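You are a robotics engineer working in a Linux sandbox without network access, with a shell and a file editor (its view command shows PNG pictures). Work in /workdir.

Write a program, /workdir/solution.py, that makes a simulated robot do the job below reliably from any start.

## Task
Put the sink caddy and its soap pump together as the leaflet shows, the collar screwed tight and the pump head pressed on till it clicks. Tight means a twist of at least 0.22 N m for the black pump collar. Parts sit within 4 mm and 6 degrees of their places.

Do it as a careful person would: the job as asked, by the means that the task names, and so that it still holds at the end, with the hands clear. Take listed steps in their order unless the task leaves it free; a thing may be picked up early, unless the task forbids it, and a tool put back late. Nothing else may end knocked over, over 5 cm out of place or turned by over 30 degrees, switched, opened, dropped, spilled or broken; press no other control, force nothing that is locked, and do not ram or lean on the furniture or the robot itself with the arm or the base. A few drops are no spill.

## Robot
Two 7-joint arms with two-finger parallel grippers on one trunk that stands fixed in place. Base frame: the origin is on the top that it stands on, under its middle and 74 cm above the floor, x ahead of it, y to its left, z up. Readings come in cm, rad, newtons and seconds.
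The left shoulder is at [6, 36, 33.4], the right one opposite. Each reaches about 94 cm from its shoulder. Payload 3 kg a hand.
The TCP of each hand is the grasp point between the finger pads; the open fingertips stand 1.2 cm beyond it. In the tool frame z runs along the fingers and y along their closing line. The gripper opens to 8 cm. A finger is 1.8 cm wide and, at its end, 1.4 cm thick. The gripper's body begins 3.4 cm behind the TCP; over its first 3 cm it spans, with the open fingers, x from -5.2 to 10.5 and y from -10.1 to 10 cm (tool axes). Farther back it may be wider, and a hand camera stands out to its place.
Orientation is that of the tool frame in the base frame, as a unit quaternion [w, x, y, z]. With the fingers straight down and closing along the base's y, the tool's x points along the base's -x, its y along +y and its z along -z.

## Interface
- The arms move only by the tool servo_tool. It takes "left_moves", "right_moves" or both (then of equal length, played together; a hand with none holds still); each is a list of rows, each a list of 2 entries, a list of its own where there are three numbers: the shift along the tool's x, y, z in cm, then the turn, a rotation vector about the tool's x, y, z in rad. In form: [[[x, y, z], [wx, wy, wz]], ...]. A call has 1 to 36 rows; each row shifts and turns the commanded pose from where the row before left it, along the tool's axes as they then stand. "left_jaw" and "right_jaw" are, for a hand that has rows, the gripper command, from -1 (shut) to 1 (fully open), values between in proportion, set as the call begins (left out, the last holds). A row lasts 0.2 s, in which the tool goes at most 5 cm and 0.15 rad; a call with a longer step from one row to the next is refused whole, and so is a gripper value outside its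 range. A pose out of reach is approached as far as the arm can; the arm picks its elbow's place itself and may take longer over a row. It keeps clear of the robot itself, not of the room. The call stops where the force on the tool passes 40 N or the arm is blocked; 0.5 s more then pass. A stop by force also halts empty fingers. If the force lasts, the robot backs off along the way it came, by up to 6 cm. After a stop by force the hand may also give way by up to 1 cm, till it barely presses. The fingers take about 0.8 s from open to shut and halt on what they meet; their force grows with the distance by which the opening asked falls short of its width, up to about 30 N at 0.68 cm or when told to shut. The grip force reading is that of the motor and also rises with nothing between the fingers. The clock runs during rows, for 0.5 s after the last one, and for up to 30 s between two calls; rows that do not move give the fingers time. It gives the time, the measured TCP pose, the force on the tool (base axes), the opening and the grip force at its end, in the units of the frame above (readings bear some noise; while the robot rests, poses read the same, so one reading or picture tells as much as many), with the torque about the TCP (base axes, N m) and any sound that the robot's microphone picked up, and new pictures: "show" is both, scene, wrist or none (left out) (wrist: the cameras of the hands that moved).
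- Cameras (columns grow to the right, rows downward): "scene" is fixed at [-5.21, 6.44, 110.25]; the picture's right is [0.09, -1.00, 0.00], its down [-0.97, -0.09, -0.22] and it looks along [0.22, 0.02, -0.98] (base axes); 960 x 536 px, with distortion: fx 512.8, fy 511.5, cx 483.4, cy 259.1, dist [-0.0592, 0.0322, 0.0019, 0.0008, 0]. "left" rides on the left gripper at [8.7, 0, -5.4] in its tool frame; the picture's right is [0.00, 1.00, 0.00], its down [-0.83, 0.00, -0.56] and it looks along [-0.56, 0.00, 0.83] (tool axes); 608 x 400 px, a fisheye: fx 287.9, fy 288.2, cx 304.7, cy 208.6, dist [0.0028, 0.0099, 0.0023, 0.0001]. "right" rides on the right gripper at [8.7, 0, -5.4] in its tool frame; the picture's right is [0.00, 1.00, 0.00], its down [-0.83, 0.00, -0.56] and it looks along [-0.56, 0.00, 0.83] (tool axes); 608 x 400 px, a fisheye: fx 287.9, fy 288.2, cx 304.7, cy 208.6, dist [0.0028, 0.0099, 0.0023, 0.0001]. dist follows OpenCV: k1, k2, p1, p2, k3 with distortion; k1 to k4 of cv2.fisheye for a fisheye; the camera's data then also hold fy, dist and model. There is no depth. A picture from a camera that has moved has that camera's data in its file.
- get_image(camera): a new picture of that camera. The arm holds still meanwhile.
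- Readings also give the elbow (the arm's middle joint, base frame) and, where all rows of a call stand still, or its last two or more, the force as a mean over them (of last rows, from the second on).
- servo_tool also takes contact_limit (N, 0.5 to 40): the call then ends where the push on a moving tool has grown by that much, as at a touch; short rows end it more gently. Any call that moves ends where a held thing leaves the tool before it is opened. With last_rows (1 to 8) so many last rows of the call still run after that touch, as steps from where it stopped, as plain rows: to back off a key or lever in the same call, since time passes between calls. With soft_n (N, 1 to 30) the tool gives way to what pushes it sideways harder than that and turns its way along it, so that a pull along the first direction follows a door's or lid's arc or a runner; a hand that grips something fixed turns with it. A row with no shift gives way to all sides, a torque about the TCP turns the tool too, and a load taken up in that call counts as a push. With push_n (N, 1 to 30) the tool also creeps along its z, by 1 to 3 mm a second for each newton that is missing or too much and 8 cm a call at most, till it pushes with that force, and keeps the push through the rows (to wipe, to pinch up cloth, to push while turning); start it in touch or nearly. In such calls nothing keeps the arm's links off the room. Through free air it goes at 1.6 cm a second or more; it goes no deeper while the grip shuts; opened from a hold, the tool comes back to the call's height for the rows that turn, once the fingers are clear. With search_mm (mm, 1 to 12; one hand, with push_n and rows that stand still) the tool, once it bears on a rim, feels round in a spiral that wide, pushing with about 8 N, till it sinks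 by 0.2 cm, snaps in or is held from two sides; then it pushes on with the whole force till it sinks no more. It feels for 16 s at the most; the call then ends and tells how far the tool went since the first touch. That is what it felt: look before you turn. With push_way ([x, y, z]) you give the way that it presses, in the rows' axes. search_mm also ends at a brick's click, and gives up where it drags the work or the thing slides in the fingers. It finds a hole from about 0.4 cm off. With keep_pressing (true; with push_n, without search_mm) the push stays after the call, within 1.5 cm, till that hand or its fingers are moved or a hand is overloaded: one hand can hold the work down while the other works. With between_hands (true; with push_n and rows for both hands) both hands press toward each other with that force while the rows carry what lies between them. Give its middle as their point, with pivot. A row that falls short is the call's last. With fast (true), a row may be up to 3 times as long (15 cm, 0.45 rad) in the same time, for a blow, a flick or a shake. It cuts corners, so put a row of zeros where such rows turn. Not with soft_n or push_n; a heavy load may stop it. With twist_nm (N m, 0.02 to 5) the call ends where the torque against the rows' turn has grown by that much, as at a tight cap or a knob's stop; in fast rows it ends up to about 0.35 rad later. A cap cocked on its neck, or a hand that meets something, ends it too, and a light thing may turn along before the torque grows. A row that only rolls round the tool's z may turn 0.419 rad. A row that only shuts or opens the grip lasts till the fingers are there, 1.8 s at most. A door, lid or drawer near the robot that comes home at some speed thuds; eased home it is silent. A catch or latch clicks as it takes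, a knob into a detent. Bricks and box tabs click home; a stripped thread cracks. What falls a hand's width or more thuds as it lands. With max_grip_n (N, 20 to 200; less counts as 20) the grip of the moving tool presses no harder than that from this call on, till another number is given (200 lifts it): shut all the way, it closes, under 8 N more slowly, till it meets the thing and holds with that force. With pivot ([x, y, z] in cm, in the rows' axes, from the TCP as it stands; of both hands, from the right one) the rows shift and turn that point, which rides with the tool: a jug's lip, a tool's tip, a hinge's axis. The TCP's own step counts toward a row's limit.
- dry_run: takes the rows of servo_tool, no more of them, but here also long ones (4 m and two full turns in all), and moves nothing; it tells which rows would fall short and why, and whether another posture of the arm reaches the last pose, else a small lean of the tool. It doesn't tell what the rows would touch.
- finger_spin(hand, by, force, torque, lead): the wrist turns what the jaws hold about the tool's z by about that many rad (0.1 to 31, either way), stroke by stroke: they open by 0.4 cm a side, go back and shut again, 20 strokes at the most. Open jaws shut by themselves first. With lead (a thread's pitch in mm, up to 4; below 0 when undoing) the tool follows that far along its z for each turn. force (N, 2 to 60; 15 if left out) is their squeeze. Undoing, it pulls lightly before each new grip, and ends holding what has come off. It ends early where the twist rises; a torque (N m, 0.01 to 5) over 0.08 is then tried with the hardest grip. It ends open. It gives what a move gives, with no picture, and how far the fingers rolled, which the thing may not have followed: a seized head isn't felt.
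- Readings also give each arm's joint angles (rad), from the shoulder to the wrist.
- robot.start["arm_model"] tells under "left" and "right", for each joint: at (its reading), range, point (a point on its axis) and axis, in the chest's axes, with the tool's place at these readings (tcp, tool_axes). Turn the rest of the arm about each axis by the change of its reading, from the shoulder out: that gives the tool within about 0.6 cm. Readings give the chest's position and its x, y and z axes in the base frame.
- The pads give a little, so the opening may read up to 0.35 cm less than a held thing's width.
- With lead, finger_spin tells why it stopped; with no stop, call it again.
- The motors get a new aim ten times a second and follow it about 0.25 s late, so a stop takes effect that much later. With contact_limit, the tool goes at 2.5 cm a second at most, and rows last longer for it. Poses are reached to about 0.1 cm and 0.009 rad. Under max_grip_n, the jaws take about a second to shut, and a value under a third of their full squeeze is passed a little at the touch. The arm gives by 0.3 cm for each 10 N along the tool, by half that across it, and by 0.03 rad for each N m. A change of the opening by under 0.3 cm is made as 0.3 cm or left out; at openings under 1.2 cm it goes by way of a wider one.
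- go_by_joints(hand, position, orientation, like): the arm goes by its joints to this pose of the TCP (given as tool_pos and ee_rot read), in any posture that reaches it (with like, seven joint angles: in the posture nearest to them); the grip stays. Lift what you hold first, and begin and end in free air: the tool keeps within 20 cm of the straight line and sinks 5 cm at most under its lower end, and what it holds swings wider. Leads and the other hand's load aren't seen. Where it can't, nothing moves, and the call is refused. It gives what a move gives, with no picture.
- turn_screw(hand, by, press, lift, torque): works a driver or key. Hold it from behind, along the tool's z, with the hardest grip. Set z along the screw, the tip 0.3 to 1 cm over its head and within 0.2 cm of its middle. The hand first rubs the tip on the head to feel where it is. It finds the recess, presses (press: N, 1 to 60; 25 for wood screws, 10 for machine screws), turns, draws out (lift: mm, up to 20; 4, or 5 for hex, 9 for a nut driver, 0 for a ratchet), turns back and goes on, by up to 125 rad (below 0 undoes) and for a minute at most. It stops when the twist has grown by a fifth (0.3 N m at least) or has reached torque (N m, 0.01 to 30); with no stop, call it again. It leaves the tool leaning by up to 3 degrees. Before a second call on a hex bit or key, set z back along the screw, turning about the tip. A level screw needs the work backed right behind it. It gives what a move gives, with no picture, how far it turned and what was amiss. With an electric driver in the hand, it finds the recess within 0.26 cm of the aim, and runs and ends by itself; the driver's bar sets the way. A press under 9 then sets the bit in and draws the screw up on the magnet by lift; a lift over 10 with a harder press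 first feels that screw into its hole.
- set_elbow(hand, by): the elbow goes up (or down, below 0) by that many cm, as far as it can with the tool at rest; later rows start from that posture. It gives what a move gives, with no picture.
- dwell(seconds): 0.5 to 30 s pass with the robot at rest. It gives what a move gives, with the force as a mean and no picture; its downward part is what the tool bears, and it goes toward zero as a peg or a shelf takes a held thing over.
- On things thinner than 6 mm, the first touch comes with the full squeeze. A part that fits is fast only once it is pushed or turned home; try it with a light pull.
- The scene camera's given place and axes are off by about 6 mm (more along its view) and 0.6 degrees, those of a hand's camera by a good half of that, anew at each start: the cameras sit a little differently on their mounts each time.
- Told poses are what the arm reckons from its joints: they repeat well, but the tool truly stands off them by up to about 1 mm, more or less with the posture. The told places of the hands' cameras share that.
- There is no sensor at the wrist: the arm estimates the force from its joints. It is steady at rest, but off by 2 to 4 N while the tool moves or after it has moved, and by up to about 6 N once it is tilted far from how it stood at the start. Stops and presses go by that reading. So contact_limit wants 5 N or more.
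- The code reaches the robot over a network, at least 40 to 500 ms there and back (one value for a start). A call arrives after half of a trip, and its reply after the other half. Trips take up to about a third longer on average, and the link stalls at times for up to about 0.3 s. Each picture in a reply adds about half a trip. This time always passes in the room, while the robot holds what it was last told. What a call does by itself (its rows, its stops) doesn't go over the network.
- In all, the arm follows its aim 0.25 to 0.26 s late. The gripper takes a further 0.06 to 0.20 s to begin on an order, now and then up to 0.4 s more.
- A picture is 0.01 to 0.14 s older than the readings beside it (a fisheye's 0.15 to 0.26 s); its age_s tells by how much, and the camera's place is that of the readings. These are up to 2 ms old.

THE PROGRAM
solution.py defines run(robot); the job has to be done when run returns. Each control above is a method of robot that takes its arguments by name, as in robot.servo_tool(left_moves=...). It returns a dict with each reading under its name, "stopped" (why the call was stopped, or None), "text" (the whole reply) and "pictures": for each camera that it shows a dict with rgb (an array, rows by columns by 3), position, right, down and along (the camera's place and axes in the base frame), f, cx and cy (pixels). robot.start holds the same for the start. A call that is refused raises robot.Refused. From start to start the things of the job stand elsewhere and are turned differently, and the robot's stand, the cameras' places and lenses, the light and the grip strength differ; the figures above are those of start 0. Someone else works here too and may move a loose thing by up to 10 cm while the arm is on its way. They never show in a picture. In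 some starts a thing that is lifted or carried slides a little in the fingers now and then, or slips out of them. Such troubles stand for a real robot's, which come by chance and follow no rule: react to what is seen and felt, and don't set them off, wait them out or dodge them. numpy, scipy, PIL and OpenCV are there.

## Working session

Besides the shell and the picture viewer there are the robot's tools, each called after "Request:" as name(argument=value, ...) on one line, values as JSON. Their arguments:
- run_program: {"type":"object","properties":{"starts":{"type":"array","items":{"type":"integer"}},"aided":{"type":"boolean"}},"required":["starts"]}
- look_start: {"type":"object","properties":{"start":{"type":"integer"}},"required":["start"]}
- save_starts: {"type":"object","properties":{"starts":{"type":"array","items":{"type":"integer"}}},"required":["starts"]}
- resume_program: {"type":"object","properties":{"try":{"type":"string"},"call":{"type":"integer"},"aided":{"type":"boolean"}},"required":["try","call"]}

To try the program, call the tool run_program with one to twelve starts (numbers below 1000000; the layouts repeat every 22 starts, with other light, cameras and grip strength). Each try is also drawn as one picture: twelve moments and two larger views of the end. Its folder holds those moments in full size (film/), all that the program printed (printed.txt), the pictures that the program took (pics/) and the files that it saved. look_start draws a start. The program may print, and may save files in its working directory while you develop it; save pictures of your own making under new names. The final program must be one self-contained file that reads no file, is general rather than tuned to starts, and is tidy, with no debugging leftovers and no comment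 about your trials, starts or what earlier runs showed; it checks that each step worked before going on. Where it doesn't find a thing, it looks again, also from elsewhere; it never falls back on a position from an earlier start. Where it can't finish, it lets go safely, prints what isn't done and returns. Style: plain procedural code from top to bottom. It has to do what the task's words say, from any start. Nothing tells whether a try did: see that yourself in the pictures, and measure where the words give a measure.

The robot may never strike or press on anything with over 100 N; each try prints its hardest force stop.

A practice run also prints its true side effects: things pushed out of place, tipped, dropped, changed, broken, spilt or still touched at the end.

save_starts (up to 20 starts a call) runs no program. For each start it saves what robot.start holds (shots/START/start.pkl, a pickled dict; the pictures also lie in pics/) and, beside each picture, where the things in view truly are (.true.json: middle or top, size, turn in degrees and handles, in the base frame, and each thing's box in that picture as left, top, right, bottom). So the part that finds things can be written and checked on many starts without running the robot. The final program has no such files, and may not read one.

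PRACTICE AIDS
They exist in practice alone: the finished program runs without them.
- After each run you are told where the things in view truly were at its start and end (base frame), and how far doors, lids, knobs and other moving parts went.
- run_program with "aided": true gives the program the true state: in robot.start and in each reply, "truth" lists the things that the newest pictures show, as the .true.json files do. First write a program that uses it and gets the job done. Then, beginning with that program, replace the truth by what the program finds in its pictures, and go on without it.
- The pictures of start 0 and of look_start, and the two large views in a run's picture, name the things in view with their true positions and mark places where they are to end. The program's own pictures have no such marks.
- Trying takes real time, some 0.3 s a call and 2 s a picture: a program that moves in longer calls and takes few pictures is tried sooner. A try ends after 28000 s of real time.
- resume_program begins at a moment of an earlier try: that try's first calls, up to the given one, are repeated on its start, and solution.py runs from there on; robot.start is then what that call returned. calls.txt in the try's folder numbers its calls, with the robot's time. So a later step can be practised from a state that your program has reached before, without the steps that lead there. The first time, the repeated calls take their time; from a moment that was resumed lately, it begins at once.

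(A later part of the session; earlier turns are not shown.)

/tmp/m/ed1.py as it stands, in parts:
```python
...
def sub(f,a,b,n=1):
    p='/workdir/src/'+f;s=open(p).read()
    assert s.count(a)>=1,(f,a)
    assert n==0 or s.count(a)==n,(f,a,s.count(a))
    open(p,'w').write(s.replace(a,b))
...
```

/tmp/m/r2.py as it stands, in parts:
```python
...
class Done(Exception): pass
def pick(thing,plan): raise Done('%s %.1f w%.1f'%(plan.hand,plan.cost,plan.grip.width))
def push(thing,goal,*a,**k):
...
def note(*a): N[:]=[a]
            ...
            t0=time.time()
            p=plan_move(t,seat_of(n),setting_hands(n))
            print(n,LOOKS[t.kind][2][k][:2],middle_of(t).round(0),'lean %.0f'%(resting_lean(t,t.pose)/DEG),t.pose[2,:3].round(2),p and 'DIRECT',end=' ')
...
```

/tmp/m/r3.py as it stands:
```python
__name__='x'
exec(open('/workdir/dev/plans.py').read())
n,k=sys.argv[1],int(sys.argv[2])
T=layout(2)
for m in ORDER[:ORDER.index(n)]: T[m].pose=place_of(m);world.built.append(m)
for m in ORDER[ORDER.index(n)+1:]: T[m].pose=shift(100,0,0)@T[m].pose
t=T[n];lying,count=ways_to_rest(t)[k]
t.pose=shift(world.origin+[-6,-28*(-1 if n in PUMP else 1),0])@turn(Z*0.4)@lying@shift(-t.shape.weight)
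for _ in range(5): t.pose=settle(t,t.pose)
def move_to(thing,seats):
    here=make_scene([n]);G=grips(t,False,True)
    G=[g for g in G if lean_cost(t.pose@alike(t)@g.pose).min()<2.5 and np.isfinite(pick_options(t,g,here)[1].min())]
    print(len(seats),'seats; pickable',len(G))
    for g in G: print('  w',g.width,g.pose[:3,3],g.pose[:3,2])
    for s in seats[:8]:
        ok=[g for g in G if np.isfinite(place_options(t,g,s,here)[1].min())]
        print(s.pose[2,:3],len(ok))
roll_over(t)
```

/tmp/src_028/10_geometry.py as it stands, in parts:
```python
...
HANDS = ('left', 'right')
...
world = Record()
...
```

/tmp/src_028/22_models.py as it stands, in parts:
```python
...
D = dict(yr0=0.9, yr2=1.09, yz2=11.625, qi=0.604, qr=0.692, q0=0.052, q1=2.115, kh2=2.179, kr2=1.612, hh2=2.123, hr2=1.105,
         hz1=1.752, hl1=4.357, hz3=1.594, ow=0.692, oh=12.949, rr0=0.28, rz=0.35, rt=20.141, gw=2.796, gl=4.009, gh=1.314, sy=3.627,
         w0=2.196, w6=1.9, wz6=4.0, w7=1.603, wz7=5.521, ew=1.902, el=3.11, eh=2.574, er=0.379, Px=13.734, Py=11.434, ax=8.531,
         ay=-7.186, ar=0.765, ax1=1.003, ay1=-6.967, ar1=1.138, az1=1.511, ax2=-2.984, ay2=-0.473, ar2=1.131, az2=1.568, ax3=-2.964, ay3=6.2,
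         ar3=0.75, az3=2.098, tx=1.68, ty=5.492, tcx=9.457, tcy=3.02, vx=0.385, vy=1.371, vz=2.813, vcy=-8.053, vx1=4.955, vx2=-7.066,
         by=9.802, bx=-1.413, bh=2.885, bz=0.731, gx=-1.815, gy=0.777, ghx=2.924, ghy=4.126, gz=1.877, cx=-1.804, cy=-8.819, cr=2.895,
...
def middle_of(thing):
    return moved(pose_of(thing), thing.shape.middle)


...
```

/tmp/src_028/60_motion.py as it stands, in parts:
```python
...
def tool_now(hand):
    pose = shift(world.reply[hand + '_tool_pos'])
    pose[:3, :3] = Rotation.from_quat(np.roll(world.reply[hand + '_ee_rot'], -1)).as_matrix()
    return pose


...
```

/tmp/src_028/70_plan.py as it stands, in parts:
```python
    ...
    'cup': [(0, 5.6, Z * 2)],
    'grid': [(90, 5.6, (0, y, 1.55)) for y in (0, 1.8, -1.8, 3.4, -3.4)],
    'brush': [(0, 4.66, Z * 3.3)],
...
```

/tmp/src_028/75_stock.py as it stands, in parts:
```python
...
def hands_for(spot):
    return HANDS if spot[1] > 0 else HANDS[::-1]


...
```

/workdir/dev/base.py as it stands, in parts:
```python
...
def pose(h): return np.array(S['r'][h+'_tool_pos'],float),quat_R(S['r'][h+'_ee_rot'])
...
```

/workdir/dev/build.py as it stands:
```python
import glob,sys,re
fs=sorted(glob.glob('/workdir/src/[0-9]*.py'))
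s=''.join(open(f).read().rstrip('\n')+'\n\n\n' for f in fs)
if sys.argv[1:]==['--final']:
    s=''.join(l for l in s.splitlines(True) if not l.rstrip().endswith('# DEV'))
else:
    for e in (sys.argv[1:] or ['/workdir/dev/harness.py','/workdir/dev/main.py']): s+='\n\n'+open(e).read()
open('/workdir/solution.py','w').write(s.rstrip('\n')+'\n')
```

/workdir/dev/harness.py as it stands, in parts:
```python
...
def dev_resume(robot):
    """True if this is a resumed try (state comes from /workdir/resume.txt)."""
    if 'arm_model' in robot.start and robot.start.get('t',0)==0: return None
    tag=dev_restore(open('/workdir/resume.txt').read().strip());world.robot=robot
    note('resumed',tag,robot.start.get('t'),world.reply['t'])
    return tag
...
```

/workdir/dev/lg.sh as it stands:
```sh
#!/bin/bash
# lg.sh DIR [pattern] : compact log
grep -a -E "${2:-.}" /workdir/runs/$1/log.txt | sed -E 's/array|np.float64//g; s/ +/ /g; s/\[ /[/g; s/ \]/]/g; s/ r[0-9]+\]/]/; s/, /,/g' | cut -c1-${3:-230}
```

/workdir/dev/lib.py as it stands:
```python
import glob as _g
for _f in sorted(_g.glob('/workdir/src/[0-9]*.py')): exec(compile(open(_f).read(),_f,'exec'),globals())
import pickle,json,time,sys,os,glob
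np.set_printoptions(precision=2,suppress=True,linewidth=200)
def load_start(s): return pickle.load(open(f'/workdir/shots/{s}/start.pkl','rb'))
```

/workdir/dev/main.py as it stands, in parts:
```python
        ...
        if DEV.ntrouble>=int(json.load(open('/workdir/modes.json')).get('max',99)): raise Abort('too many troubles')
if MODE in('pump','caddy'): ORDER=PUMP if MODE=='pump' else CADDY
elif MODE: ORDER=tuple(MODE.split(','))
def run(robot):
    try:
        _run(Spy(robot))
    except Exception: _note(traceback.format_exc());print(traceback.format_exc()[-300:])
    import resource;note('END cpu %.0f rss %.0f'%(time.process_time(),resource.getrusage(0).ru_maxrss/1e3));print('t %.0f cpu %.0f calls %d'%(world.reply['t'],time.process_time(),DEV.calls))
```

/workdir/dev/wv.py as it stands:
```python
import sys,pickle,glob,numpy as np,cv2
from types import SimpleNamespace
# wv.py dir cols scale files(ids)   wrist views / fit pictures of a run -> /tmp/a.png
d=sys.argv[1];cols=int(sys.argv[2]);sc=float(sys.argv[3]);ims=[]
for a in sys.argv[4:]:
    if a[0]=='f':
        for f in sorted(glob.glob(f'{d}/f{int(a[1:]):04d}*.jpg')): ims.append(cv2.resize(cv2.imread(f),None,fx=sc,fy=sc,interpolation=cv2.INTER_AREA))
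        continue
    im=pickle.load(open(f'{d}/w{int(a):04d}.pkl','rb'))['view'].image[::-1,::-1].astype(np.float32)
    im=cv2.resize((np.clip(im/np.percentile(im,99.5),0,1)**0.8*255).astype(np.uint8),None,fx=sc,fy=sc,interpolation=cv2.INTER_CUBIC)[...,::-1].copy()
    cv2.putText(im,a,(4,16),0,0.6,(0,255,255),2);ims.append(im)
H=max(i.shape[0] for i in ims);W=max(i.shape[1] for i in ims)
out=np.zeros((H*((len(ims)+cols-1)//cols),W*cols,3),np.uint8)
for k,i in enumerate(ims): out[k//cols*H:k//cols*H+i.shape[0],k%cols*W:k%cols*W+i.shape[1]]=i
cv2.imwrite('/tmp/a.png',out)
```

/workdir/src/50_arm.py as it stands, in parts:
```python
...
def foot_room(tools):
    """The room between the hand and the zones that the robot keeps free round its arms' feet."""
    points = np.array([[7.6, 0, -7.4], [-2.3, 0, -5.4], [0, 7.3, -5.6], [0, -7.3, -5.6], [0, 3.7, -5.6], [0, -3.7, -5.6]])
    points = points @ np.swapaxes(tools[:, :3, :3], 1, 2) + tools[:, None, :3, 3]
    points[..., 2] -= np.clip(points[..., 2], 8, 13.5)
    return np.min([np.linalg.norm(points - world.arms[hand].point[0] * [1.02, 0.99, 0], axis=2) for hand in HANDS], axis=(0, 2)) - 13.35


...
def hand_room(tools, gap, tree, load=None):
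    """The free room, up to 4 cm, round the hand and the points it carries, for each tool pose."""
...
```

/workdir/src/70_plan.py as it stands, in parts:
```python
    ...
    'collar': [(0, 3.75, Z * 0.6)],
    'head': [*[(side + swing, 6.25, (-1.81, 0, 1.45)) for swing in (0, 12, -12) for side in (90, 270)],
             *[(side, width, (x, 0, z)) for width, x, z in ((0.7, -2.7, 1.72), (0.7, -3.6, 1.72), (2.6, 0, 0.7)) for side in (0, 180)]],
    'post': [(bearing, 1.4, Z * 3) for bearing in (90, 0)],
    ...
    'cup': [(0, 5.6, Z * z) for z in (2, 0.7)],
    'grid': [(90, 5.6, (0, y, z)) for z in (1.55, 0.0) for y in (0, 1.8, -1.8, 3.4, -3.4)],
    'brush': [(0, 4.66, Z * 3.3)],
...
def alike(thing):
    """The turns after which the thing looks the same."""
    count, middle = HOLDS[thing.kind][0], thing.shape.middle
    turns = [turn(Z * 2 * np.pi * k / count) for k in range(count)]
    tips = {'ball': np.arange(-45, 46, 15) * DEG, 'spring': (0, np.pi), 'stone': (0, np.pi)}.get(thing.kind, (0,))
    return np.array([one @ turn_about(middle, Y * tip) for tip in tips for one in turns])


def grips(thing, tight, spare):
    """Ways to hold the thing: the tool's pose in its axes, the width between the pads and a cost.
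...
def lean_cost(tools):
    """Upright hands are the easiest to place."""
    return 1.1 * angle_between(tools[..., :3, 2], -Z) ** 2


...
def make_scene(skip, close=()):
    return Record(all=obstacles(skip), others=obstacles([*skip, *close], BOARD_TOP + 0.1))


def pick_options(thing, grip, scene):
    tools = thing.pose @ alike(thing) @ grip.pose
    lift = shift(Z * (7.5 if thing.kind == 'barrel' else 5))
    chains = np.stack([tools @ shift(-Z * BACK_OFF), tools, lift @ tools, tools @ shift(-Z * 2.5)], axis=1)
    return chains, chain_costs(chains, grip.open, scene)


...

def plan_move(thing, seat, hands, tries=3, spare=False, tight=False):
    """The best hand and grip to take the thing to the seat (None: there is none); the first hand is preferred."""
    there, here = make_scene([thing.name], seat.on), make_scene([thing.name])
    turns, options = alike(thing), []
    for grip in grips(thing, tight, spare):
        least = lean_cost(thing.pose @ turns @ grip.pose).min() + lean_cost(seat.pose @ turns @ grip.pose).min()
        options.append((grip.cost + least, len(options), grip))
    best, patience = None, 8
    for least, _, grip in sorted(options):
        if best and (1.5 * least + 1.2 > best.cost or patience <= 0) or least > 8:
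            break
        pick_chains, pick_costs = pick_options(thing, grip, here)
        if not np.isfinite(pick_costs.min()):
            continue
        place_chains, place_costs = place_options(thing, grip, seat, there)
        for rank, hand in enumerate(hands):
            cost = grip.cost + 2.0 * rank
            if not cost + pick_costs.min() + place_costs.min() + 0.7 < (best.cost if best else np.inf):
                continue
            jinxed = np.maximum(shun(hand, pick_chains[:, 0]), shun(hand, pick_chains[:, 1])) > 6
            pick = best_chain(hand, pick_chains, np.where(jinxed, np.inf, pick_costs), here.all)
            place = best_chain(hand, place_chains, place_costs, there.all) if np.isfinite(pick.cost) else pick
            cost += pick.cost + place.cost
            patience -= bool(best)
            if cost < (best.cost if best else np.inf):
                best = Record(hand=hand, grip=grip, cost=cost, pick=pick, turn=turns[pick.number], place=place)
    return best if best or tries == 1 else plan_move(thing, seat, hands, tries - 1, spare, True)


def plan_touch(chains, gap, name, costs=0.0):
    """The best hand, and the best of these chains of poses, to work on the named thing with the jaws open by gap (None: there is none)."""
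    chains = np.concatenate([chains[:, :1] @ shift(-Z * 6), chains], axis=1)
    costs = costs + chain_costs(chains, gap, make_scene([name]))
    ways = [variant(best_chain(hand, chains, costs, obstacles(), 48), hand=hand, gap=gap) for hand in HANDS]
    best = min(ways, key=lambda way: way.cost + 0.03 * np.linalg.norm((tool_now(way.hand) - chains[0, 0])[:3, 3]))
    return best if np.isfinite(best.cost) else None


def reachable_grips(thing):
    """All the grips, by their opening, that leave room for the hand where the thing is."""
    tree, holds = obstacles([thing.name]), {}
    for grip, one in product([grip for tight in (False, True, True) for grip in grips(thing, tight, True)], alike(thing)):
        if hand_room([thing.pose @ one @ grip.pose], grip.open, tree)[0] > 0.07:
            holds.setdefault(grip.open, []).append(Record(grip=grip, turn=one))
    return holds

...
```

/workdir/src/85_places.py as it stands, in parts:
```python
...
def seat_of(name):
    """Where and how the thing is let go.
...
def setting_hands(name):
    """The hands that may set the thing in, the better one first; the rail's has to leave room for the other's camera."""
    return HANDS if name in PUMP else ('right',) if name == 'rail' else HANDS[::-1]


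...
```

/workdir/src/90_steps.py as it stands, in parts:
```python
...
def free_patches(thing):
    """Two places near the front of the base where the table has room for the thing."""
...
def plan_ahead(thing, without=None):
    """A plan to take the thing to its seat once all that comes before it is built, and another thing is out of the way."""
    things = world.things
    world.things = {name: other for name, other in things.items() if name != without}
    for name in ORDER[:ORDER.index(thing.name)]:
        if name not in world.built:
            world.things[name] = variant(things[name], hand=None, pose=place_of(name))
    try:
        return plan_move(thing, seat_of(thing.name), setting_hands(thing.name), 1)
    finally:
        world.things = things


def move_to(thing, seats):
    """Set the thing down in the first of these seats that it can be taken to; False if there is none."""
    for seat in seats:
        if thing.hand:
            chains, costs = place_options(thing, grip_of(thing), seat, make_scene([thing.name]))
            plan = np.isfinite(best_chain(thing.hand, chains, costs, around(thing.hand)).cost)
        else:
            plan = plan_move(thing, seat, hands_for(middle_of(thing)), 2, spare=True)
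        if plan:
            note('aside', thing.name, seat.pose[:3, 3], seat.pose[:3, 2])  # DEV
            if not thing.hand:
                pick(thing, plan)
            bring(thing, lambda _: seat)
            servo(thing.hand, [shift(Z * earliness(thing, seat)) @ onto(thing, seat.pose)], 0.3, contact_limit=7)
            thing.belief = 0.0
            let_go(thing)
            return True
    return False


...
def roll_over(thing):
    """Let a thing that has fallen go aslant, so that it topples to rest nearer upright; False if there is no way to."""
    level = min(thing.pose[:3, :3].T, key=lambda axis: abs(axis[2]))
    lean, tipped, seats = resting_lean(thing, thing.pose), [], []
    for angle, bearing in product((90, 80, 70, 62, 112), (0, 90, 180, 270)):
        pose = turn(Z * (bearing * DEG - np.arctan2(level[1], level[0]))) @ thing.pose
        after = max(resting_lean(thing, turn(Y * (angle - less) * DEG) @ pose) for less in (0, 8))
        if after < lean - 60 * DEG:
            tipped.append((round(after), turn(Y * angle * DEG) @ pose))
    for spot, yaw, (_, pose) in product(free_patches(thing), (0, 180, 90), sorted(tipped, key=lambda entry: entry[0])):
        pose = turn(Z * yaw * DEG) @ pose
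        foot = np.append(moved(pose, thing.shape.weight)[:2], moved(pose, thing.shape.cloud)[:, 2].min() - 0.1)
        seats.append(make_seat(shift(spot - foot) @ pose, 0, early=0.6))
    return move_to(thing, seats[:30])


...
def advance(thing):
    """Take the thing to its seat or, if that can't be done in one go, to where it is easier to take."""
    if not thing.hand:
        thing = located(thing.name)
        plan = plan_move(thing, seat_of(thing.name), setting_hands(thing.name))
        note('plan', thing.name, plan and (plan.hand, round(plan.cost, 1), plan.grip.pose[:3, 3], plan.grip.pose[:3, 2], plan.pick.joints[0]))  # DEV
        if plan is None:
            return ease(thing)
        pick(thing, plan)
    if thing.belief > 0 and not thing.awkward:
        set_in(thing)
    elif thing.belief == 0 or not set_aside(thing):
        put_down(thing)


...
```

```bash
cd /workdir; cat >> /tmp/m/r3.py <<'E'
def move_to(thing,seats):
    here=make_scene([n]);G=grips(t,False,True)
    G=[g for g in G if lean_cost(t.pose@alike(t)@g.pose).min()<2.5 and np.isfinite(pick_options(t,g,here)[1].min())]
    for s in seats[:3:2]:
        print('seat',s.pose[:3,3],s.pose[2,:3])
        for g in G:
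            tools=s.pose@alike(t)@g.pose
            k=tools[:,2,3].argmax()
            if tools[k,2,3]>5: print('  g',g.pose[:3,3],g.pose[:3,2],'tcp',tools[k,:3,3],'z',tools[k,:3,2],'x',tools[k,:3,0],hand_room(tools[k:k+1],6.6,here.all),foot_room(tools[k:k+1]))
roll_over(t)
E
export OPENBLAS_NUM_THREADS=1; python /tmp/m/r3.py grid 1 | sed -n '/^seat/,$p' | head -30; sed -n 78,145p src/50_arm.py
```

```text
seat [16.66 12.8   3.82] [ 0.   -0.93  0.37]
  g [ 0.   1.8 -0.5] [-0. -0.  1.] tcp [17.8 12.8  5.3] z [-0.93 -0.    0.37] x [ 0.37 -0.    0.93] [-4.68] [10.08]
  g [ 0.    1.8  -0.85] [-0. -0.  1.] tcp [18.12 12.8   5.17] z [-0.93 -0.    0.37] x [ 0.37 -0.    0.93] [-4.81] [10.34]
  g [ 0.    2.35 -0.85] [-0. -0.  1.] tcp [18.33 12.8   5.68] z [-0.93 -0.    0.37] x [ 0.37 -0.    0.93] [-4.3] [10.39]
  g [ 0.    1.93 -0.48] [-0.   -0.26  0.97] tcp [17.83 12.8   5.43] z [-0.99 -0.    0.12] x [ 0.12 -0.    0.99] [-1.07] [10.1]
  g [ 0.    2.02 -0.82] [-0.   -0.26  0.97] tcp [18.18 12.8   5.38] z [-0.99 -0.    0.12] x [ 0.12 -0.    0.99] [-1.11] [10.36]
  g [ 0.    2.55 -0.68] [-0.   -0.26  0.97] tcp [18.25 12.8   5.93] z [-0.99 -0.    0.12] x [ 0.12 -0.    0.99] [-2.59] [10.34]
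  g [ 0.    2.22 -0.74] [-0.   -0.5   0.87] tcp [18.18 12.8   5.6 ] z [-0.99 -0.   -0.14] x [-0.14 -0.    0.99] [-2.6] [10.18]
  g [-0.    1.75 -1.01] [-0.   -0.5   0.87] tcp [18.25 12.8   5.06] z [-0.99 -0.   -0.14] x [-0.14 -0.    0.99] [-2.6] [10.28]
  g [-0.    1.45 -0.35] [0.   0.71 0.71] tcp [17.53 12.8   5.03] z [-0.39 -0.    0.92] x [0.92 0.   0.39] [-10.62] [8.84]
  g [-0.    1.55 -0.43] [0.   0.5  0.87] tcp [17.64 12.8   5.09] z [-0.62 -0.    0.79] x [ 0.79 -0.    0.62] [-9.62] [9.43]
  g [ 0.    1.85 -1.01] [0.   0.5  0.87] tcp [18.29 12.8   5.15] z [-0.62 -0.    0.79] x [ 0.79 -0.    0.62] [-9.56] [9.84]
  g [-0.    1.67 -0.48] [0.   0.26 0.97] tcp [17.73 12.8   5.19] z [-0.8 -0.   0.6] x [ 0.6 -0.   0.8] [-7.6] [9.85]
  g [ 0.    2.11 -0.96] [0.   0.26 0.97] tcp [18.35 12.8   5.41] z [-0.8 -0.   0.6] x [ 0.6 -0.   0.8] [-7.37] [10.22]
  g [ 0.  -1.8 -0.5] [-0. -0.  1.] tcp [17.8 12.8  5.3] z [-0.93 -0.    0.37] x [-0.37 -0.   -0.93] [-7.64] [10.08]
  g [ 0.   -1.8  -0.85] [-0. -0.  1.] tcp [18.12 12.8   5.17] z [-0.93 -0.    0.37] x [-0.37 -0.   -0.93] [-7.77] [10.34]
  g [-0.   -2.35 -0.85] [-0. -0.  1.] tcp [18.33 12.8   5.68] z [-0.93 -0.    0.37] x [-0.37 -0.   -0.93] [-7.26] [10.39]
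  g [ 0.   -1.67 -0.48] [-0.   -0.26  0.97] tcp [17.73 12.8   5.19] z [-0.8 -0.   0.6] x [-0.6 -0.  -0.8] [-8.13] [9.85]
  g [-0.   -2.11 -0.96] [-0.   -0.26  0.97] tcp [18.35 12.8   5.41] z [-0.8 -0.   0.6] x [-0.6 -0.  -0.8] [-7.91] [10.22]
  g [-0.   -2.15 -0.35] [0.   0.71 0.71] tcp [17.8  12.8   5.68] z [-0.92 -0.   -0.39] x [ 0.39  0.   -0.92] [-2.97] [9.55]
  g [-0.  -2.4 -0.6] [0.   0.71 0.71] tcp [18.12 12.8   5.82] z [-0.92 -0.   -0.39] x [ 0.39  0.   -0.92] [-2.83] [9.79]
  g [-0.   -2.01 -0.99] [0.   0.71 0.71] tcp [18.33 12.8   5.31] z [-0.92 -0.   -0.39] x [ 0.39  0.   -0.92] [-3.34] [9.95]
  g [-0.   -2.05 -0.43] [0.   0.5  0.87] tcp [17.83 12.8   5.56] z [-0.99 -0.   -0.14] x [ 0.14  0.   -0.99] [-4.68] [9.92]
  g [-0.   -2.22 -0.74] [0.   0.5  0.87] tcp [18.18 12.8   5.6 ] z [-0.99 -0.   -0.14] x [ 0.14  0.   -0.99] [-4.63] [10.18]
  g [-0.   -2.7  -0.46] [0.   0.5  0.87] tcp [18.1  12.8   6.15] z [-0.99 -0.   -0.14] x [ 0.14  0.   -0.99] [-4.09] [10.09]
  g [ 0.   -1.75 -1.01] [0.   0.5  0.87] tcp [18.25 12.8   5.06] z [-0.99 -0.   -0.14] x [ 0.14  0.   -0.99] [-5.18] [10.28]
  g [-0.   -1.93 -0.48] [0.   0.26 0.97] tcp [17.83 12.8   5.43] z [-0.99 -0.    0.12] x [-0.12  0.   -0.99] [-6.25] [10.1]
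  g [-0.   -2.02 -0.82] [0.   0.26 0.97] tcp [18.18 12.8   5.38] z [-0.99 -0.    0.12] x [-0.12  0.   -0.99] [-6.29] [10.36]
  g [-0.   -2.55 -0.68] [0.   0.26 0.97] tcp [18.25 12.8   5.93] z [-0.99 -0.    0.12] x [-0.12  0.   -0.99] [-5.74] [10.34]
  g [ 0.   3.4 -0.5] [-0. -0.  1.] tcp [18.4  12.8   6.78] z [-0.93 -0.    0.37] x [ 0.37 -0.    0.93] [-3.19] [10.26]
def hand_boxes(gap):
    """Middles and half sizes of boxes, in the tool's axes, that cover the hand with a little to spare."""
    boxes = [((-2.6, -10.5, -10), (2.6, 10.5, -3.15)), ((-3.4, -6, -10), (3.4, 6, -5.5)),
             ((-4.7, -9.3, -15), (4.7, 9.3, -9.8)), ((-1.5, -10.5, -13), (1.5, 10.5, -9.8)),
             ((-5.5, -2.2, -8.5), (-2, 2.2, -3.8)), ((6.5, -2.0, -7.8), (10.8, 2.0, -3.3)), ((2, -1, -10.3), (7.5, 1, -5.7))]
    for side in (-1, 1):
        boxes += [((-0.95, side * gap / 2, -0.8), (0.95, side * (gap / 2 + 1.45), 1.2)),
                  ((-1.1, side * (gap / 2 + 0.3), -2.0), (1.1, side * (gap / 2 + 2.2), -0.8)),
                  ((-1.2, side * (gap / 2 + 0.6), -3.4), (1.2, side * (gap / 2 + 2.7), -2.0))]
    boxes = np.array(boxes, float)
    return boxes.mean(axis=1), np.abs(boxes[:, 1] - boxes[:, 0]) / 2


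def box_corners(middles, halves):
    signs = np.array([[x, y, z] for x in (-1, 1) for y in (-1, 1) for z in (-1, 1)])
    return (middles[:, None] + halves[:, None] * signs).reshape(-1, 3)


def obstacles(skip=(), above=-1.0):
    """Points on all the known things, but those in skip."""
    clouds = [moved(pose_of(t), t.shape.cloud) for t in world.things.values() if t.name not in skip]
    points = np.concatenate(clouds + [[[0, 0, 500]]])
    return cKDTree(points[points[:, 2] > above])


def wall_room(points):
    """The distance to the walls, the wall shelf, what stands on the next table and, till it is found, where the leaflet may be."""
    x, y, z = np.moveaxis(points - world.origin, -1, 0)
    leaflet = np.max([0.8 * (16 - x) + 0.6 * z, np.abs(y) - 34, z - 26.5], axis=0) + 100 * ('leaflet' in world.things)
    panel = np.max([np.abs(x - 1.8) - 2.5, y + 64, z - 52], axis=0)
    return np.min([40 - x, 59.5 - y, np.maximum(13 - x, 76 - z), np.maximum(y + 61, z - 30), panel, leaflet], axis=0)


def foot_room(tools):
    """The room between the hand and the zones that the robot keeps free round its arms' feet."""
    points = np.array([[7.6, 0, -7.4], [-2.3, 0, -5.4], [0, 7.3, -5.6], [0, -7.3, -5.6], [0, 3.7, -5.6], [0, -3.7, -5.6]])
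    points = points @ np.swapaxes(tools[:, :3, :3], 1, 2) + tools[:, None, :3, 3]
    points[..., 2] -= np.clip(points[..., 2], 8, 13.5)
    return np.min([np.linalg.norm(points - world.arms[hand].point[0] * [1.02, 0.99, 0], axis=2) for hand in HANDS], axis=(0, 2)) - 13.35


def box_room(points, gap):
    """The least distance of points, given in the tool's axes, from the hand."""
    x, y, z = points.T.astype(np.float32)
    near = np.flatnonzero((np.abs(x - 2.6) < 12.2) & (np.abs(y) < 14.5) & (np.abs(z + 6.9) < 12.1))
    if len(near) == 0:
        return 4.0
    middles, halves = np.float32(hand_boxes(gap))
    out = [np.abs(values[near] - middles[:, k, None]) - halves[:, k, None] for k, values in enumerate((x, y, z))]
    inside = np.maximum(np.maximum(out[0], out[1]), out[2]).min()
    return float(inside if inside < 0 else np.sqrt(sum(np.maximum(side, 0) ** 2 for side in out).min()))


def hand_room(tools, gap, tree, load=None):
    """The free room, up to 4 cm, round the hand and the points it carries, for each tool pose."""
    tools = np.asarray(tools)
    corners = box_corners(*hand_boxes(gap))
    hull = np.vstack([[[0, -5, -8], [0, 5, -8], [5, 0, -6], [0, 0, -2]], corners, np.zeros((0, 3)) if load is None else load])
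    hull = hull @ np.swapaxes(tools[:, :3, :3], 1, 2) + tools[:, None, :3, 3]
    room = np.minimum(hull[..., 2] - world.floor, wall_room(hull) - 1).min(axis=1).clip(None, foot_room(tools).clip(None, 4))
    close = (tree.query(hull[:, :4], distance_upper_bound=14)[0] < [14, 14, 11, 11.5]).any(axis=1)
    points = tree.data[((tree.data > hull.min(axis=(0, 1)) - 4) & (tree.data < hull.max(axis=(0, 1)) + 4)).all(axis=1)]
    for i in np.flatnonzero(close & (room > -1)):
        room[i] = min(room[i], box_room((points - tools[i, :3, 3]) @ tools[i, :3, :3], gap))
    if load is not None:
        room = np.minimum(room, tree.query(hull[:, -len(load):], distance_upper_bound=4.2)[0].min(axis=1) - 0.2)
    return room
```

```bash
cd /workdir; python - <<'E'
exec(open('/tmp/m/ed1.py').read())
sub('90_steps.py',"(90, 80, 70, 62, 112)","(90, 80, 70, 62, 106)")
sub('90_steps.py',"for less in (0, 8))","for less in (0, 6))")
sub('90_steps.py',"product(free_patches(thing), (0, 180, 90), sorted","product(free_patches(thing), (90, 180, 270), sorted")
s=open('/workdir/dev/harness.py').read()
s=s.replace("""    note('resumed',tag""","""    if abs(robot.start.get('t',0)-world.reply['t'])>20:
        world.reply=robot.start;world.aims={h:tool_now(h) for h in HANDS};world.parked={h:False for h in HANDS}
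        if tag in world.things: world.things[tag].belief=0.0
    note('resumed',tag""")
open('/workdir/dev/harness.py','w').write(s)
E
export OPENBLAS_NUM_THREADS=1; (timeout 1500 python /tmp/m/r2.py 2 grid:1 stone:1 brush:1 > /tmp/m/o1.txt 2>&1 &); python dev/build.py; echo /workdir/runs/027_start146/ck_0206.pkl > resume.txt; echo '{"max":5,"cap":1300}' > modes.json; sed -i 's/^if MODE in/if os.path.exists("\/workdir\/order.txt"): MODE=open("\/workdir\/order.txt").read().strip()\nif MODE in/' dev/main.py; echo pump > order.txt; python dev/build.py; sed -n 235,240p runs/027_start146/calls.txt | cut -c1-150
```

```text
235 573.2 s go_by_joints
236 575.5 s go_by_joints
237 575.8 s get_image
238 608.5 s go_by_joints
239 612.0 s go_by_joints
240 613.7 s servo_tool
```

```bash
cd /workdir; sed -i 's/^def run(robot):/EXPOSED=tuple(n for n in EXPOSED if n in ORDER)\ndef run(robot):/' dev/main.py; python dev/build.py; tail -12 solution.py | head -8 | cut -c1-150
```

```text
    if a[0]=='TROUBLE':
        DEV.ntrouble+=1
        if DEV.ntrouble>=int(json.load(open('/workdir/modes.json')).get('max',99)): raise Abort('too many troubles')
if os.path.exists("/workdir/order.txt"): MODE=open("/workdir/order.txt").read().strip()
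if MODE in('pump','caddy'): ORDER=PUMP if MODE=='pump' else CADDY
elif MODE: ORDER=tuple(MODE.split(','))
EXPOSED=tuple(n for n in EXPOSED if n in ORDER)
def run(robot):
```

Request:
resume_program(try="runs/027_start146", call=237, aided=true)

```text
start 146: the program ran to its end; ended at 1338 s after 212 calls; force stops 0; side effects: none; picture: runs/029_start146/film.png
truly, at the start (base frame, cm): square soap bottle middle [29.4, 19.5, 6.6], turned 166.0 degrees; white pump barrel middle [45.3, 22.6, 6.7], turned -90.0 degrees; steel valve ball middle [49.3, 36.2, 1.5], turned 179.0 degrees; pump spring middle [44.1, 29.3, 1.9], turned -5.0 degrees; pump plunger middle [22.6, 17.4, 2.2], turned 74.0 degrees; square rail post middle [46.8, -24.1, 7.5], turned -1.0 degrees; square rail post middle [46.7, -30.5, 7.5], turned -1.0 degrees; steel cloth rail middle [35.5, -38.2, 2.7], turned -91.0 degrees; slatted drip grid middle [28.1, -23.7, 1.5], turned -1.0 degrees; scouring stone middle [17.0, -24.6, 1.3], turned -104.0 degrees; orange brush cup middle [38.3, -23.3, 2.9], turned -91.0 degrees; wooden palm brush middle [34.5, -31.4, 4.5], turned -4.0 degrees; black pump collar middle [30.1, 46.5, 1.4], turned 142.0 degrees; steel pump head middle [28.0, 26.8, 2.0], turned -67.0 degrees; caddy leaflet middle [63.7, 3.2, 13.3], turned -90.0 degrees; blue pump board middle [36.8, 29.8, 2.5], turned -90.0 degrees
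truly, at the end (base frame, cm): square soap bottle middle [32.6, 10.6, 6.4], turned -179.0 degrees; pump plunger middle [32.6, 10.5, 14.4], turned 79.0 degrees; square rail post middle [46.8, -24.1, 7.5], turned -1.0 degrees; square rail post middle [46.7, -30.5, 7.5], turned -1.0 degrees; steel cloth rail middle [35.5, -38.2, 2.7], turned -91.0 degrees; slatted drip grid middle [28.1, -23.7, 1.5], turned -1.0 degrees; scouring stone middle [17.0, -24.6, 1.3], turned -104.0 degrees; orange brush cup middle [38.3, -23.3, 2.9], turned -91.0 degrees; wooden palm brush middle [34.5, -31.4, 4.5], turned -4.0 degrees; black pump collar middle [32.6, 10.6, 12.4], turned 96.0 degrees; steel pump head middle [23.3, 5.5, 1.2], turned -52.0 degrees; green caddy base middle [34.0, 0.8, 1.2], turned -90.0 degrees; blue caddy board middle [37.2, -30.1, 1.4], turned -91.0 degrees
head: the head was not gripped
head: the head was not gripped
head: the head was not gripped
head: the head was not gripped
 in('TROUBLE','search','plan') and world.reply['t']>json.load(open('/workdir/modes.json')).get('cap',1e9): raise Abort('too long')
                                                                                                                      ^^^^^^^^^^^^^^^^^^^^^^^
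<run_path>.Abort: too long

t 1338 cpu 1366 calls 418
```

```bash
cd /workdir; cat /tmp/m/o1.txt; dev/lg.sh 029_start146 . 220 | grep -v "  try\|watch\|REFUSED" | head -70
```

```text
grid (180, 0) [ 29. -17.   1.] lean 180 [-0.  0. -1.] None shove shove 857s 
[206 t576] resumed head 575.8 575.8
[206 t576] === MARK head
[216 t605] try head [41.99 19.36 2.5] 0.51 [43.4 19.74 1.97] 2
[216 t605] search head 0.51 [43.4 19.74 1.97] 179.98 TRUE head=[43.4,19.7,2.0] y-81.0 t180
[223 t641] search head 0.61 [43.37 19.71 1.97] 179.99 TRUE head=[43.4,19.7,2.0] y-81.0 t180
[223 t641] plan head None
[223 t641] aside head [17.3 3.91 2.25] [0. -0.88 -0.47]
[228 t681] confirm head [43.31 19.73 2.01] s0.70 lean[-0.02 0.77] 0.7 0.61 [0. 0.71 0.61] TRUE head=[43.4,19.7,2.0] y-81.0 t180
[230 t685] confirm head [43.31 19.66 2.06] s0.72 lean[-0.15 1.05] 0.72 0.61 [0. 0.73 0.63] TRUE head=[43.4,19.7,2.0] y-81.0 t180
[232 t690] gripped head 2.49 6.25 [1.4 2.2 1.5]
[233 t691] TROUBLE head the head was not gripped 
[245 t720] try head [43.31 19.16 2.5] 0.53 [44.73 20.62 1.96] 3
[245 t720] search head 0.53 [44.73 20.62 1.96] 179.99 TRUE head=[44.8,20.7,2.0] y-59.0 t180
[249 t756] search head 0.61 [44.77 20.66 1.97] 179.94 TRUE head=[44.8,20.7,2.0] y-59.0 t180
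[249 t756] plan head None
[249 t756] aside head [17.3 3.98 2.05] [-0. -0.94 -0.34]
[255 t797] confirm head [44.82 20.55 1.96] s0.58 lean[0.33 0.78] 0.57 0.61 [0. 0.58 0.48] TRUE head=[44.8,20.7,2.0] y-59.0 t180
[257 t801] confirm head [44.84 20.52 1.92] s0.66 lean[1.01 1.92] 0.64 0.61 [0. 0.65 0.56] TRUE head=[44.8,20.7,2.0] y-59.0 t180
[259 t806] gripped head 6.03 6.25 [0.7 -1.5 1.]
[261 t808] in hand head 0.63 ((0.63),([-0.01,0.01,0.06]),-1) ((0.57),([-0.06,-0. ,0.09]),-2)
[265 t823] in hand head 0.76 ((0.76),([0.02,0.01,0.06]),1) ((0.73),([0.02,0.04,0.1]),-2)
[265 t823] base [34.1 0.77 1.18] -0.16 0.46 0.71 1403.76 base=[34.0,0.8,1.2] y-90.0 t0
[279 t862] try head [18.15 3.93 1.7] 0.51 [19.66 3.64 0.92] 3
[279 t862] search head 0.51 [19.66 3.64 0.92] 89.92 TRUE head=[19.7,3.7,0.9] y2.0 t90
[285 t894] search head 0.54 [19.66 3.68 0.94] 90.65 TRUE head=[19.7,3.7,0.9] y2.0 t90
[285 t894] plan head None
[285 t894] aside head [17.31 3.39 0.56] [0. -0.35 0.94]
[293 t937] confirm head [19.63 3.68 0.93] s0.65 lean[1.71 -57.27] 0.65 0.54 [0. 0.65 0.55] TRUE head=[19.7,3.7,0.9] y2.0 t90
[295 t940] confirm head [19.64 3.64 0.96] s0.69 lean[1.79 -57.27] 0.69 0.54 [0. 0.69 0.59] TRUE head=[19.7,3.7,0.9] y2.0 t90
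[297 t945] gripped head 3.1 6.25 [0. 0.6 6.1]
[298 t948] TROUBLE head the head was not gripped 
[315 t988] try head [19.14 3.14 1.7] 0.56 [20.06 3.97 1.15] 3
[315 t988] search head 0.56 [20.06 3.97 1.15] 179.99 TRUE head=[20.1,4.0,1.2] y-49.0 t180
[321 t1020] search head 0.51 [20.1 4. 1.17] 179.98 TRUE head=[20.1,4.0,1.2] y-49.0 t180
[321 t1020] plan head None
[321 t1020] aside head [18.72 3.98 2.05] [-0. -0.94 -0.34]
[327 t1064] confirm head [20.13 3.94 1.16] s0.55 lean[0.37 0.03] 0.54 0.51 [0. 0.55 0.45] TRUE head=[20.1,4.0,1.2] y-49.0 t180
[329 t1068] confirm head [20.15 3.94 1.19] s0.60 lean[-1.41 1.44] 0.59 0.51 [0. 0.6 0.53] TRUE head=[20.1,4.0,1.2] y-49.0 t180
[331 t1073] gripped head 2.52 6.25 [0.6 0.6 1.2]
[332 t1074] TROUBLE head the head was not gripped 
[375 t1169] base [33.9 0.8 1.18] -0.07 0.53 0.76 21002.1 base=[34.0,0.8,1.2] y-90.0 t0
[375 t1169] search pump board 0.74 [36.79 29.82 2.41] 0.12 TRUE pump board=[36.8,29.8,2.5] y-90.0 t0
[375 t1169] search caddy board 0.65 [37.18 -30.15 1.42] 0.03 TRUE caddy board=[37.2,-30.1,1.4] y-91.0 t0
[375 t1169] perch post 1 0.94 [46.72 -30.6 7.5] 4
[375 t1169] search post 1 0.94 [46.72 -30.6 7.5] 0.4 TRUE post 1=[46.8,-24.1,7.5] y-1.0 t0
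[375 t1169] perch post 2 0.83 [46.83 -24.16 7.5] 4
[375 t1169] search post 2 0.83 [46.83 -24.16 7.5] 0.26 TRUE post 2=[46.7,-30.5,7.5] y-1.0 t0
[375 t1169] perch rail 0.63 [35.49 -38.25 2.71] 4
[375 t1169] perch rail 0.17 [35.38 -38.24 2.71] 4
[375 t1169] search rail 0.63 [35.49 -38.25 2.71] 89.93 TRUE rail=[35.5,-38.2,2.7] y-91.0 t90
[375 t1169] search cup 0.63 [38.38 -23.4 2.86] 0.05 TRUE cup=[38.3,-23.3,2.9] y-91.0 t0
[375 t1169] search grid 0.65 [28.11 -23.8 1.52] 0.09 TRUE grid=[28.1,-23.7,1.5] y-1.0 t0
[375 t1169] search brush 0.51 [34.45 -31.44 4.39] 0.04 TRUE brush=[34.5,-31.4,4.5] y-4.0 t0
[375 t1169] try stone [17.49 -24.15 2.] 0.44 [16.97 -24.66 1.29] 4
[375 t1169] search stone 0.44 [16.97 -24.66 1.29] 0.01 TRUE stone=[17.0,-24.6,1.3] y-104.0 t0
[384 t1216] try head [20.65 3.94 1.7] 0.56 [21.95 4.3 1.18] 3
[384 t1216] search head 0.56 [21.95 4.3 1.18] 0.04 TRUE head=[21.9,4.3,1.2] y-77.0 t180
[392 t1249] try head [20.5 3.81 1.7] 0.43 [21.9 4.4 1.15] 2
[392 t1249] search head 0.43 [21.9 4.4 1.15] 179.98 TRUE head=[21.9,4.3,1.2] y-77.0 t180
[392 t1249] plan head None
[392 t1249] aside head [17.3 3.91 2.25] [0. -0.88 -0.47]
[397 t1289] confirm head [21.94 4.28 1.14] s0.57 lean[-0.23 0.62] 0.56 0.43 [0. 0.57 0.47] TRUE head=[21.9,4.3,1.2] y-77.0 t180
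[399 t1292] confirm head [21.94 4.24 1.19] s0.68 lean[-0.4 0.91] 0.67 0.43 [0. 0.68 0.58] TRUE head=[21.9,4.3,1.2] y-77.0 t180
[401 t1297] gripped head 2.49 6.25 [-0.2 0.6 -1.4]
[402 t1299] TROUBLE head the head was not gripped 
[418 t1338] try head [21.94 4.74 1.7] 0.54 [23.37 5.49 1.19] 3
[418 t1338] search head 0.54 [23.37 5.49 1.19] 0.03 TRUE head=[23.3,5.5,1.2] y-52.0 t180
[418 t1338] Traceback (most recent call last):
 File "solution.py",line 2817,in run
 _run(Spy(robot))
```

```bash
cd /workdir; pkill -f r2.py; rm -f order.txt resume.txt; echo '{"max":8,"cap":2200}' > modes.json; export OPENBLAS_NUM_THREADS=1; timeout 100 python dev/wv.py runs/029_start146 3 0.7 230 257 295 329 399 261; python - <<'E'
exec(open('/workdir/dev/lib.py').read())
print({k:v for k,v in D.items() if k.startswith('h')})
E
```

```text
{'hh2': 2.123, 'hr2': 1.105, 'hz1': 1.752, 'hl1': 4.357, 'hz3': 1.594, 'hr': 1.311, 'hh': 2.333, 'hsr': 0.348, 'hz': 1.72, 'hl': 4.02, 'hl2': 4.704, 'hz2': 1.12}
```

View /tmp/a.png

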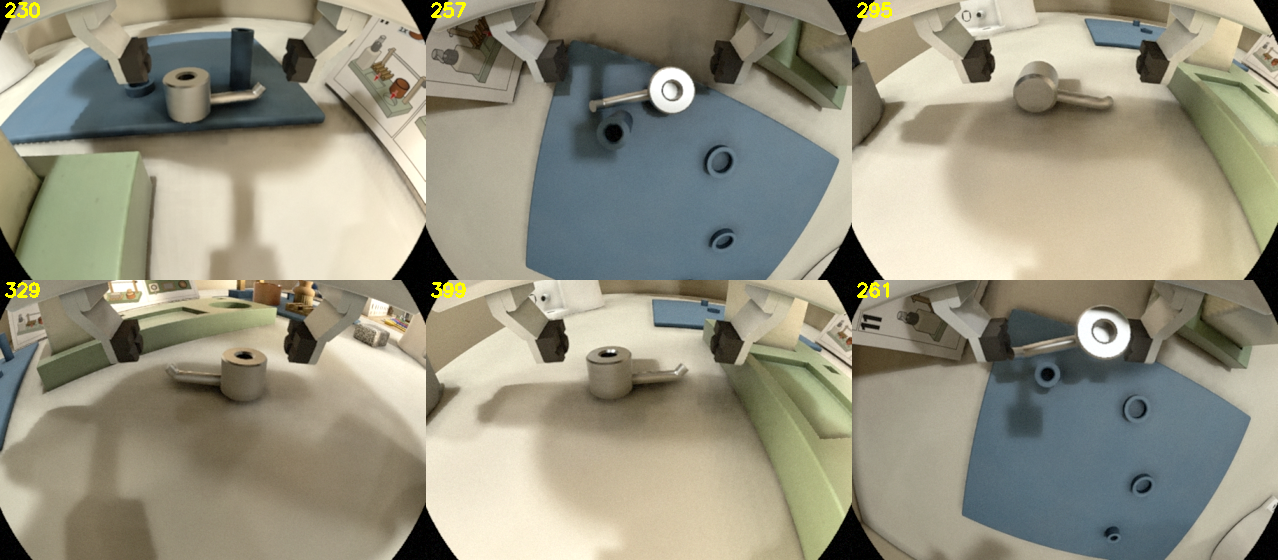

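```bash
cd /workdir; grep -a "gripped head.* 6.25" runs/0[12]*/log.txt | grep -v ^runs/029 | cut -c1-120; python - <<'E'
exec(open('/tmp/m/ed1.py').read())
sub('70_plan.py',"""    'head': [*[(side + swing, 6.25, (-1.81, 0, 1.45)) for swing in (0, 12, -12) for side in (90, 270)],
             *[(side, width, (x, 0, z)) for width, x, z in ((0.7, -2.7, 1.72), (0.7, -3.6, 1.72), (2.6, 0, 0.7)) for side in (0, 180)]],""",
"""    'head': [(side + bearing, width, (x, 0, z)) for side in (0, 180)
             for bearing, width, x, z in ((90, 2.6, 0, 0.3), (90, 6.25, -1.81, 1.45), (0, 0.7, -2.7, 1.72), (0, 0.7, -3.6, 1.72))],""")
sub('70_plan.py',"'grid': [(90, 5.6, (0, y, z)) for z in (1.55, 0.0) for y in (0, 1.8, -1.8, 3.4, -3.4)],","'grid': [(90, 5.6, (0, y, 1.55)) for y in (0, 1.8, -1.8, 3.4, -3.4)],")
sub('70_plan.py','''def plan_move(thing, seat, hands, tries=3, spare=False, tight=False):
    """The best hand and grip to take the thing to the seat (None: there is none); the first hand is preferred."""''',
'''def plan_with(thing, seat, hands, choice):
    """The best hand, and the best of these grips, to take the thing to the seat (None: there is none); the first hand is preferred."""''')
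sub('70_plan.py',"    for grip in grips(thing, tight, spare):\n        least","    for grip in choice:\n        least")
sub('70_plan.py','''    return best if best or tries == 1 else plan_move(thing, seat, hands, tries - 1, spare, True)
''','''    return best


def plan_move(thing, seat, hands, choices):
    """The plan with the first of these choices of grips that gives one (None: there is none)."""
    return next(filter(None, (plan_with(thing, seat, hands, choice) for choice in choices)), None)


def usual_grips(thing, count):
    """So many choices of grips: first the ordinary ones, then those for tight places."""
    return (grips(thing, k > 0, False) for k in range(count))


def all_grips(thing):
    """Three such choices with the spare grips too, but only of those with which the thing can be taken from where it is."""
    scene, poses = make_scene([thing.name]), thing.pose @ alike(thing)
    return [[grip for grip in grips(thing, k > 0, True)
             if lean_cost(poses @ grip.pose).min() < 4 and np.isfinite(pick_options(thing, grip, scene)[1].min())] for k in range(3)]
''')
sub('90_steps.py',"setting_hands(thing.name), 1)","setting_hands(thing.name), usual_grips(thing, 1))")
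sub('90_steps.py',"plan = plan_move(thing, seat_of(thing.name), setting_hands(thing.name))","plan = plan_move(thing, seat_of(thing.name), setting_hands(thing.name), usual_grips(thing, 3))")
sub('90_steps.py','''False if there is none."""
    for seat in seats:''','''False if there is none."""
    choices = [] if thing.hand else all_grips(thing)
    for seat in seats:''')
sub('90_steps.py',"hands_for(middle_of(thing)), 2, spare=True)","hands_for(middle_of(thing)), choices)")
sub('90_steps.py',"(90, 80, 70, 62, 106)","(90, 80, 70, 62)")
sub('90_steps.py',"product(free_patches(thing), (90, 180, 270), sorted","product(free_patches(thing), (0, 180, 90), sorted")
E
grep -n "plan_move" src/*.py dev/plans.py /tmp/m/c.py /tmp/m/r2.py | cut -c1-170; sed -i 's/plan_move(t,seat_of(n),setting_hands(n))/plan_move(t,seat_of(n),setting_hands(n),usual_grips(t,3))/' /tmp/m/r2.py; sed -i "s/plan.grip.width))$/plan.grip.width)+' %s %s'%(plan.grip.pose[:3,3],(thing.pose@plan.turn@plan.grip.pose)[:3,2]))/" /tmp/m/r2.py; export OPENBLAS_NUM_THREADS=1; (timeout 240 python /tmp/m/r2.py 2 head:23 > /tmp/m/o1.txt 2>&1 &); timeout 240 python /tmp/m/r2.py 1 head:14; cat /tmp/m/o1.txt
```

```text
runs/020_start100/log.txt:[232 t526 r960] gripped head 6.08 6.25 [-1.2  1.8 -1. ]
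runs/023_start118/log.txt:[368 t971 r1886] gripped head 6.12 6.25 [-0.7  1.6  0.9]
runs/023_start92/log.txt:[313 t854 r1558] gripped head 6.1 6.25 [-2.  -0.2 -0.1]
runs/025_start122/log.txt:[226 t542 r1173] gripped head 6.1 6.25 [ 2.8  0.7 -2.4]
runs/026_start140/log.txt:[318 t720 r1783] gripped head 6.14 6.25 [-0.9  1.3  0.7]
runs/027_start144/log.txt:[235 t518 r1068] gripped head 6.12 6.25 [ 0.9 -1.5 -0.4]
runs/028_start1024/log.txt:[305 t702 r1971] gripped head 6.12 6.25 [-1.  -1.4 -0.1]
src/70_plan.py:157:def plan_move(thing, seat, hands, choices):
src/90_steps.py:167:        return plan_move(thing, seat_of(thing.name), setting_hands(thing.name), usual_grips(thing, 1))
src/90_steps.py:180:            plan = plan_move(thing, seat, hands_for(middle_of(thing)), choices)
src/90_steps.py:290:        plan = plan_move(thing, seat_of(thing.name), setting_hands(thing.name), usual_grips(thing, 3))
dev/plans.py:34:                t0=time.time();p=plan_move(T[n],seat_of(n),setting_hands(n));dt=time.time()-t0
/tmp/m/c.py:33:            t0=time.time();p=plan_move(T[n],seat_of(n),setting_hands(n));dt=time.time()-t0
/tmp/m/r2.py:31:            p=plan_move(t,seat_of(n),setting_hands(n))
head (180, 0) [33. 47.  2.] lean 180 [-0.  0. -1.] None left 9.5 w2.6 [-0.   -0.46 -0.6 ] [-0.68  0.53 -0.5 ] aside 69s seat lean 100
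head (180, 0) [18.  9.  1.] lean 90 [ 0.21 -0.98  0.  ] None shove shove 69s 
head (180, 0) [18. 13.  1.] lean 90 [ 0.21 -0.98  0.  ] None shove shove 64s 
head (90, 103) [28. 38.  2.] lean 90 [ 0.2   0.98 -0.  ] None left 9.8 w2.6 [0.04 0.46 0.49] [-0.05  0.39 -0.92] aside 40s seat lean 20
head (90, 103) [16. -0.  1.] lean 0 [0. 0. 1.] DIRECT 
head (90, -103) [28. 42.  2.] lean 90 [ 0.21 -0.98  0.  ] None right 13.2 w2.6 [-0.   -0.99  0.51] [-0.05  0.72 -0.69] aside 47s seat lean 20
head (90, -103) [19. 11.  1.] lean 0 [ 0. -0.  1.] DIRECT 
```

```bash
cd /workdir; python - <<'E'
exec(open('/tmp/m/ed1.py').read())
sub('70_plan.py',"""    'head': [(side + bearing, width, (x, 0, z)) for side in (0, 180)
             for bearing, width, x, z in ((90, 2.6, 0, 0.3), (90, 6.25, -1.81, 1.45), (0, 0.7, -2.7, 1.72), (0, 0.7, -3.6, 1.72))],""",
"""    'head': [(bearing + side, width, (x, 0, z))
             for bearing, width, x, z in ((90, 2.6, 0, 0.3), (90, 6.25, -1.81, 1.45), (0, 0.7, -2.7, 1.72), (0, 0.7, -3.6, 1.72))
             for side in (0, 180)],""")
sub('90_steps.py',"product(free_patches(thing), (0, 180, 90), sorted","product(free_patches(thing), (90, 270, 0, 180), sorted")
sub('90_steps.py',"seats[:30]","seats[:40]")
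E
sed -i 's/plan_move(T\[n\],seat_of(n),setting_hands(n))/plan_move(T[n],seat_of(n),setting_hands(n),usual_grips(T[n],3))/' /tmp/m/c.py dev/plans.py; export OPENBLAS_NUM_THREADS=1; (timeout 200 python /tmp/m/r2.py 1 head:1 > /tmp/m/o1.txt 2>&1 &); timeout 200 python /tmp/m/c.py 8 12 4; cat /tmp/m/o1.txt; python dev/build.py; ls order.txt resume.txt; cat modes.json
```

```text
     aside ball [20. 11.  0.] [0. 0. 1.]
8 AHEAD ball [33. 26.] pick ball right cost 4.8 w 1.4 open 3.0 grip [0.5 0.  1.7] [ 0.  0. -1.] 33s
8 ball [20. 11.] right 3.5 1.6 14s
     drag head [5. 9. 0.] left 6.0 [-0.6  0.2  0.   3.  -0.3  0.7  0. ] [-0.7  0.3 -0.   2.7 -0.3  0.9 -0.1]
8 NONE 6s head [16. 45.] pick head left cost 6.0 w 6.2 open 7.8 grip [-1.8  0.2  2.4] [-0.  -0.7 -0.7] 18s
     then 7.4
     drag head [  3. -18.   0.] left 6.7 [-0.2  0.3 -0.1  2.9 -0.   0.8 -0. ] [-0.   0.3  0.3  2.8  0.5  0.8  0.1]
12 NONE 4s head [19. 41.] pick head left cost 6.7 w 6.2 open 7.0 grip [-1.8 -0.2  2.4] [ 0.   0.7 -0.7] 13s
head (180, 0) [33. 47.  2.] lean 180 [-0.  0. -1.] None left 11.2 w2.6 [-0.   -0.46 -0.6 ] [-0.68  0.53 -0.5 ] aside 131s seat lean 110
head (180, 0) [20. 11.  1.] lean 90 [ 0.21 -0.98  0.  ] None right 9.6 w2.6 [ 0.07 -0.82  0.51] [-0.11  0.25 -0.96] aside 36s seat lean 28
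head (180, 0) [17. -1.  1.] lean 0 [-0. -0.  1.] DIRECT 
{"max":8,"cap":2200}
ls: cannot access 'order.txt': No such file or directory
ls: cannot access 'resume.txt': No such file or directory
```

```bash
cd /workdir; rm -rf /tmp/src_030; cp -r src /tmp/src_030
```

```text
(no output)
```

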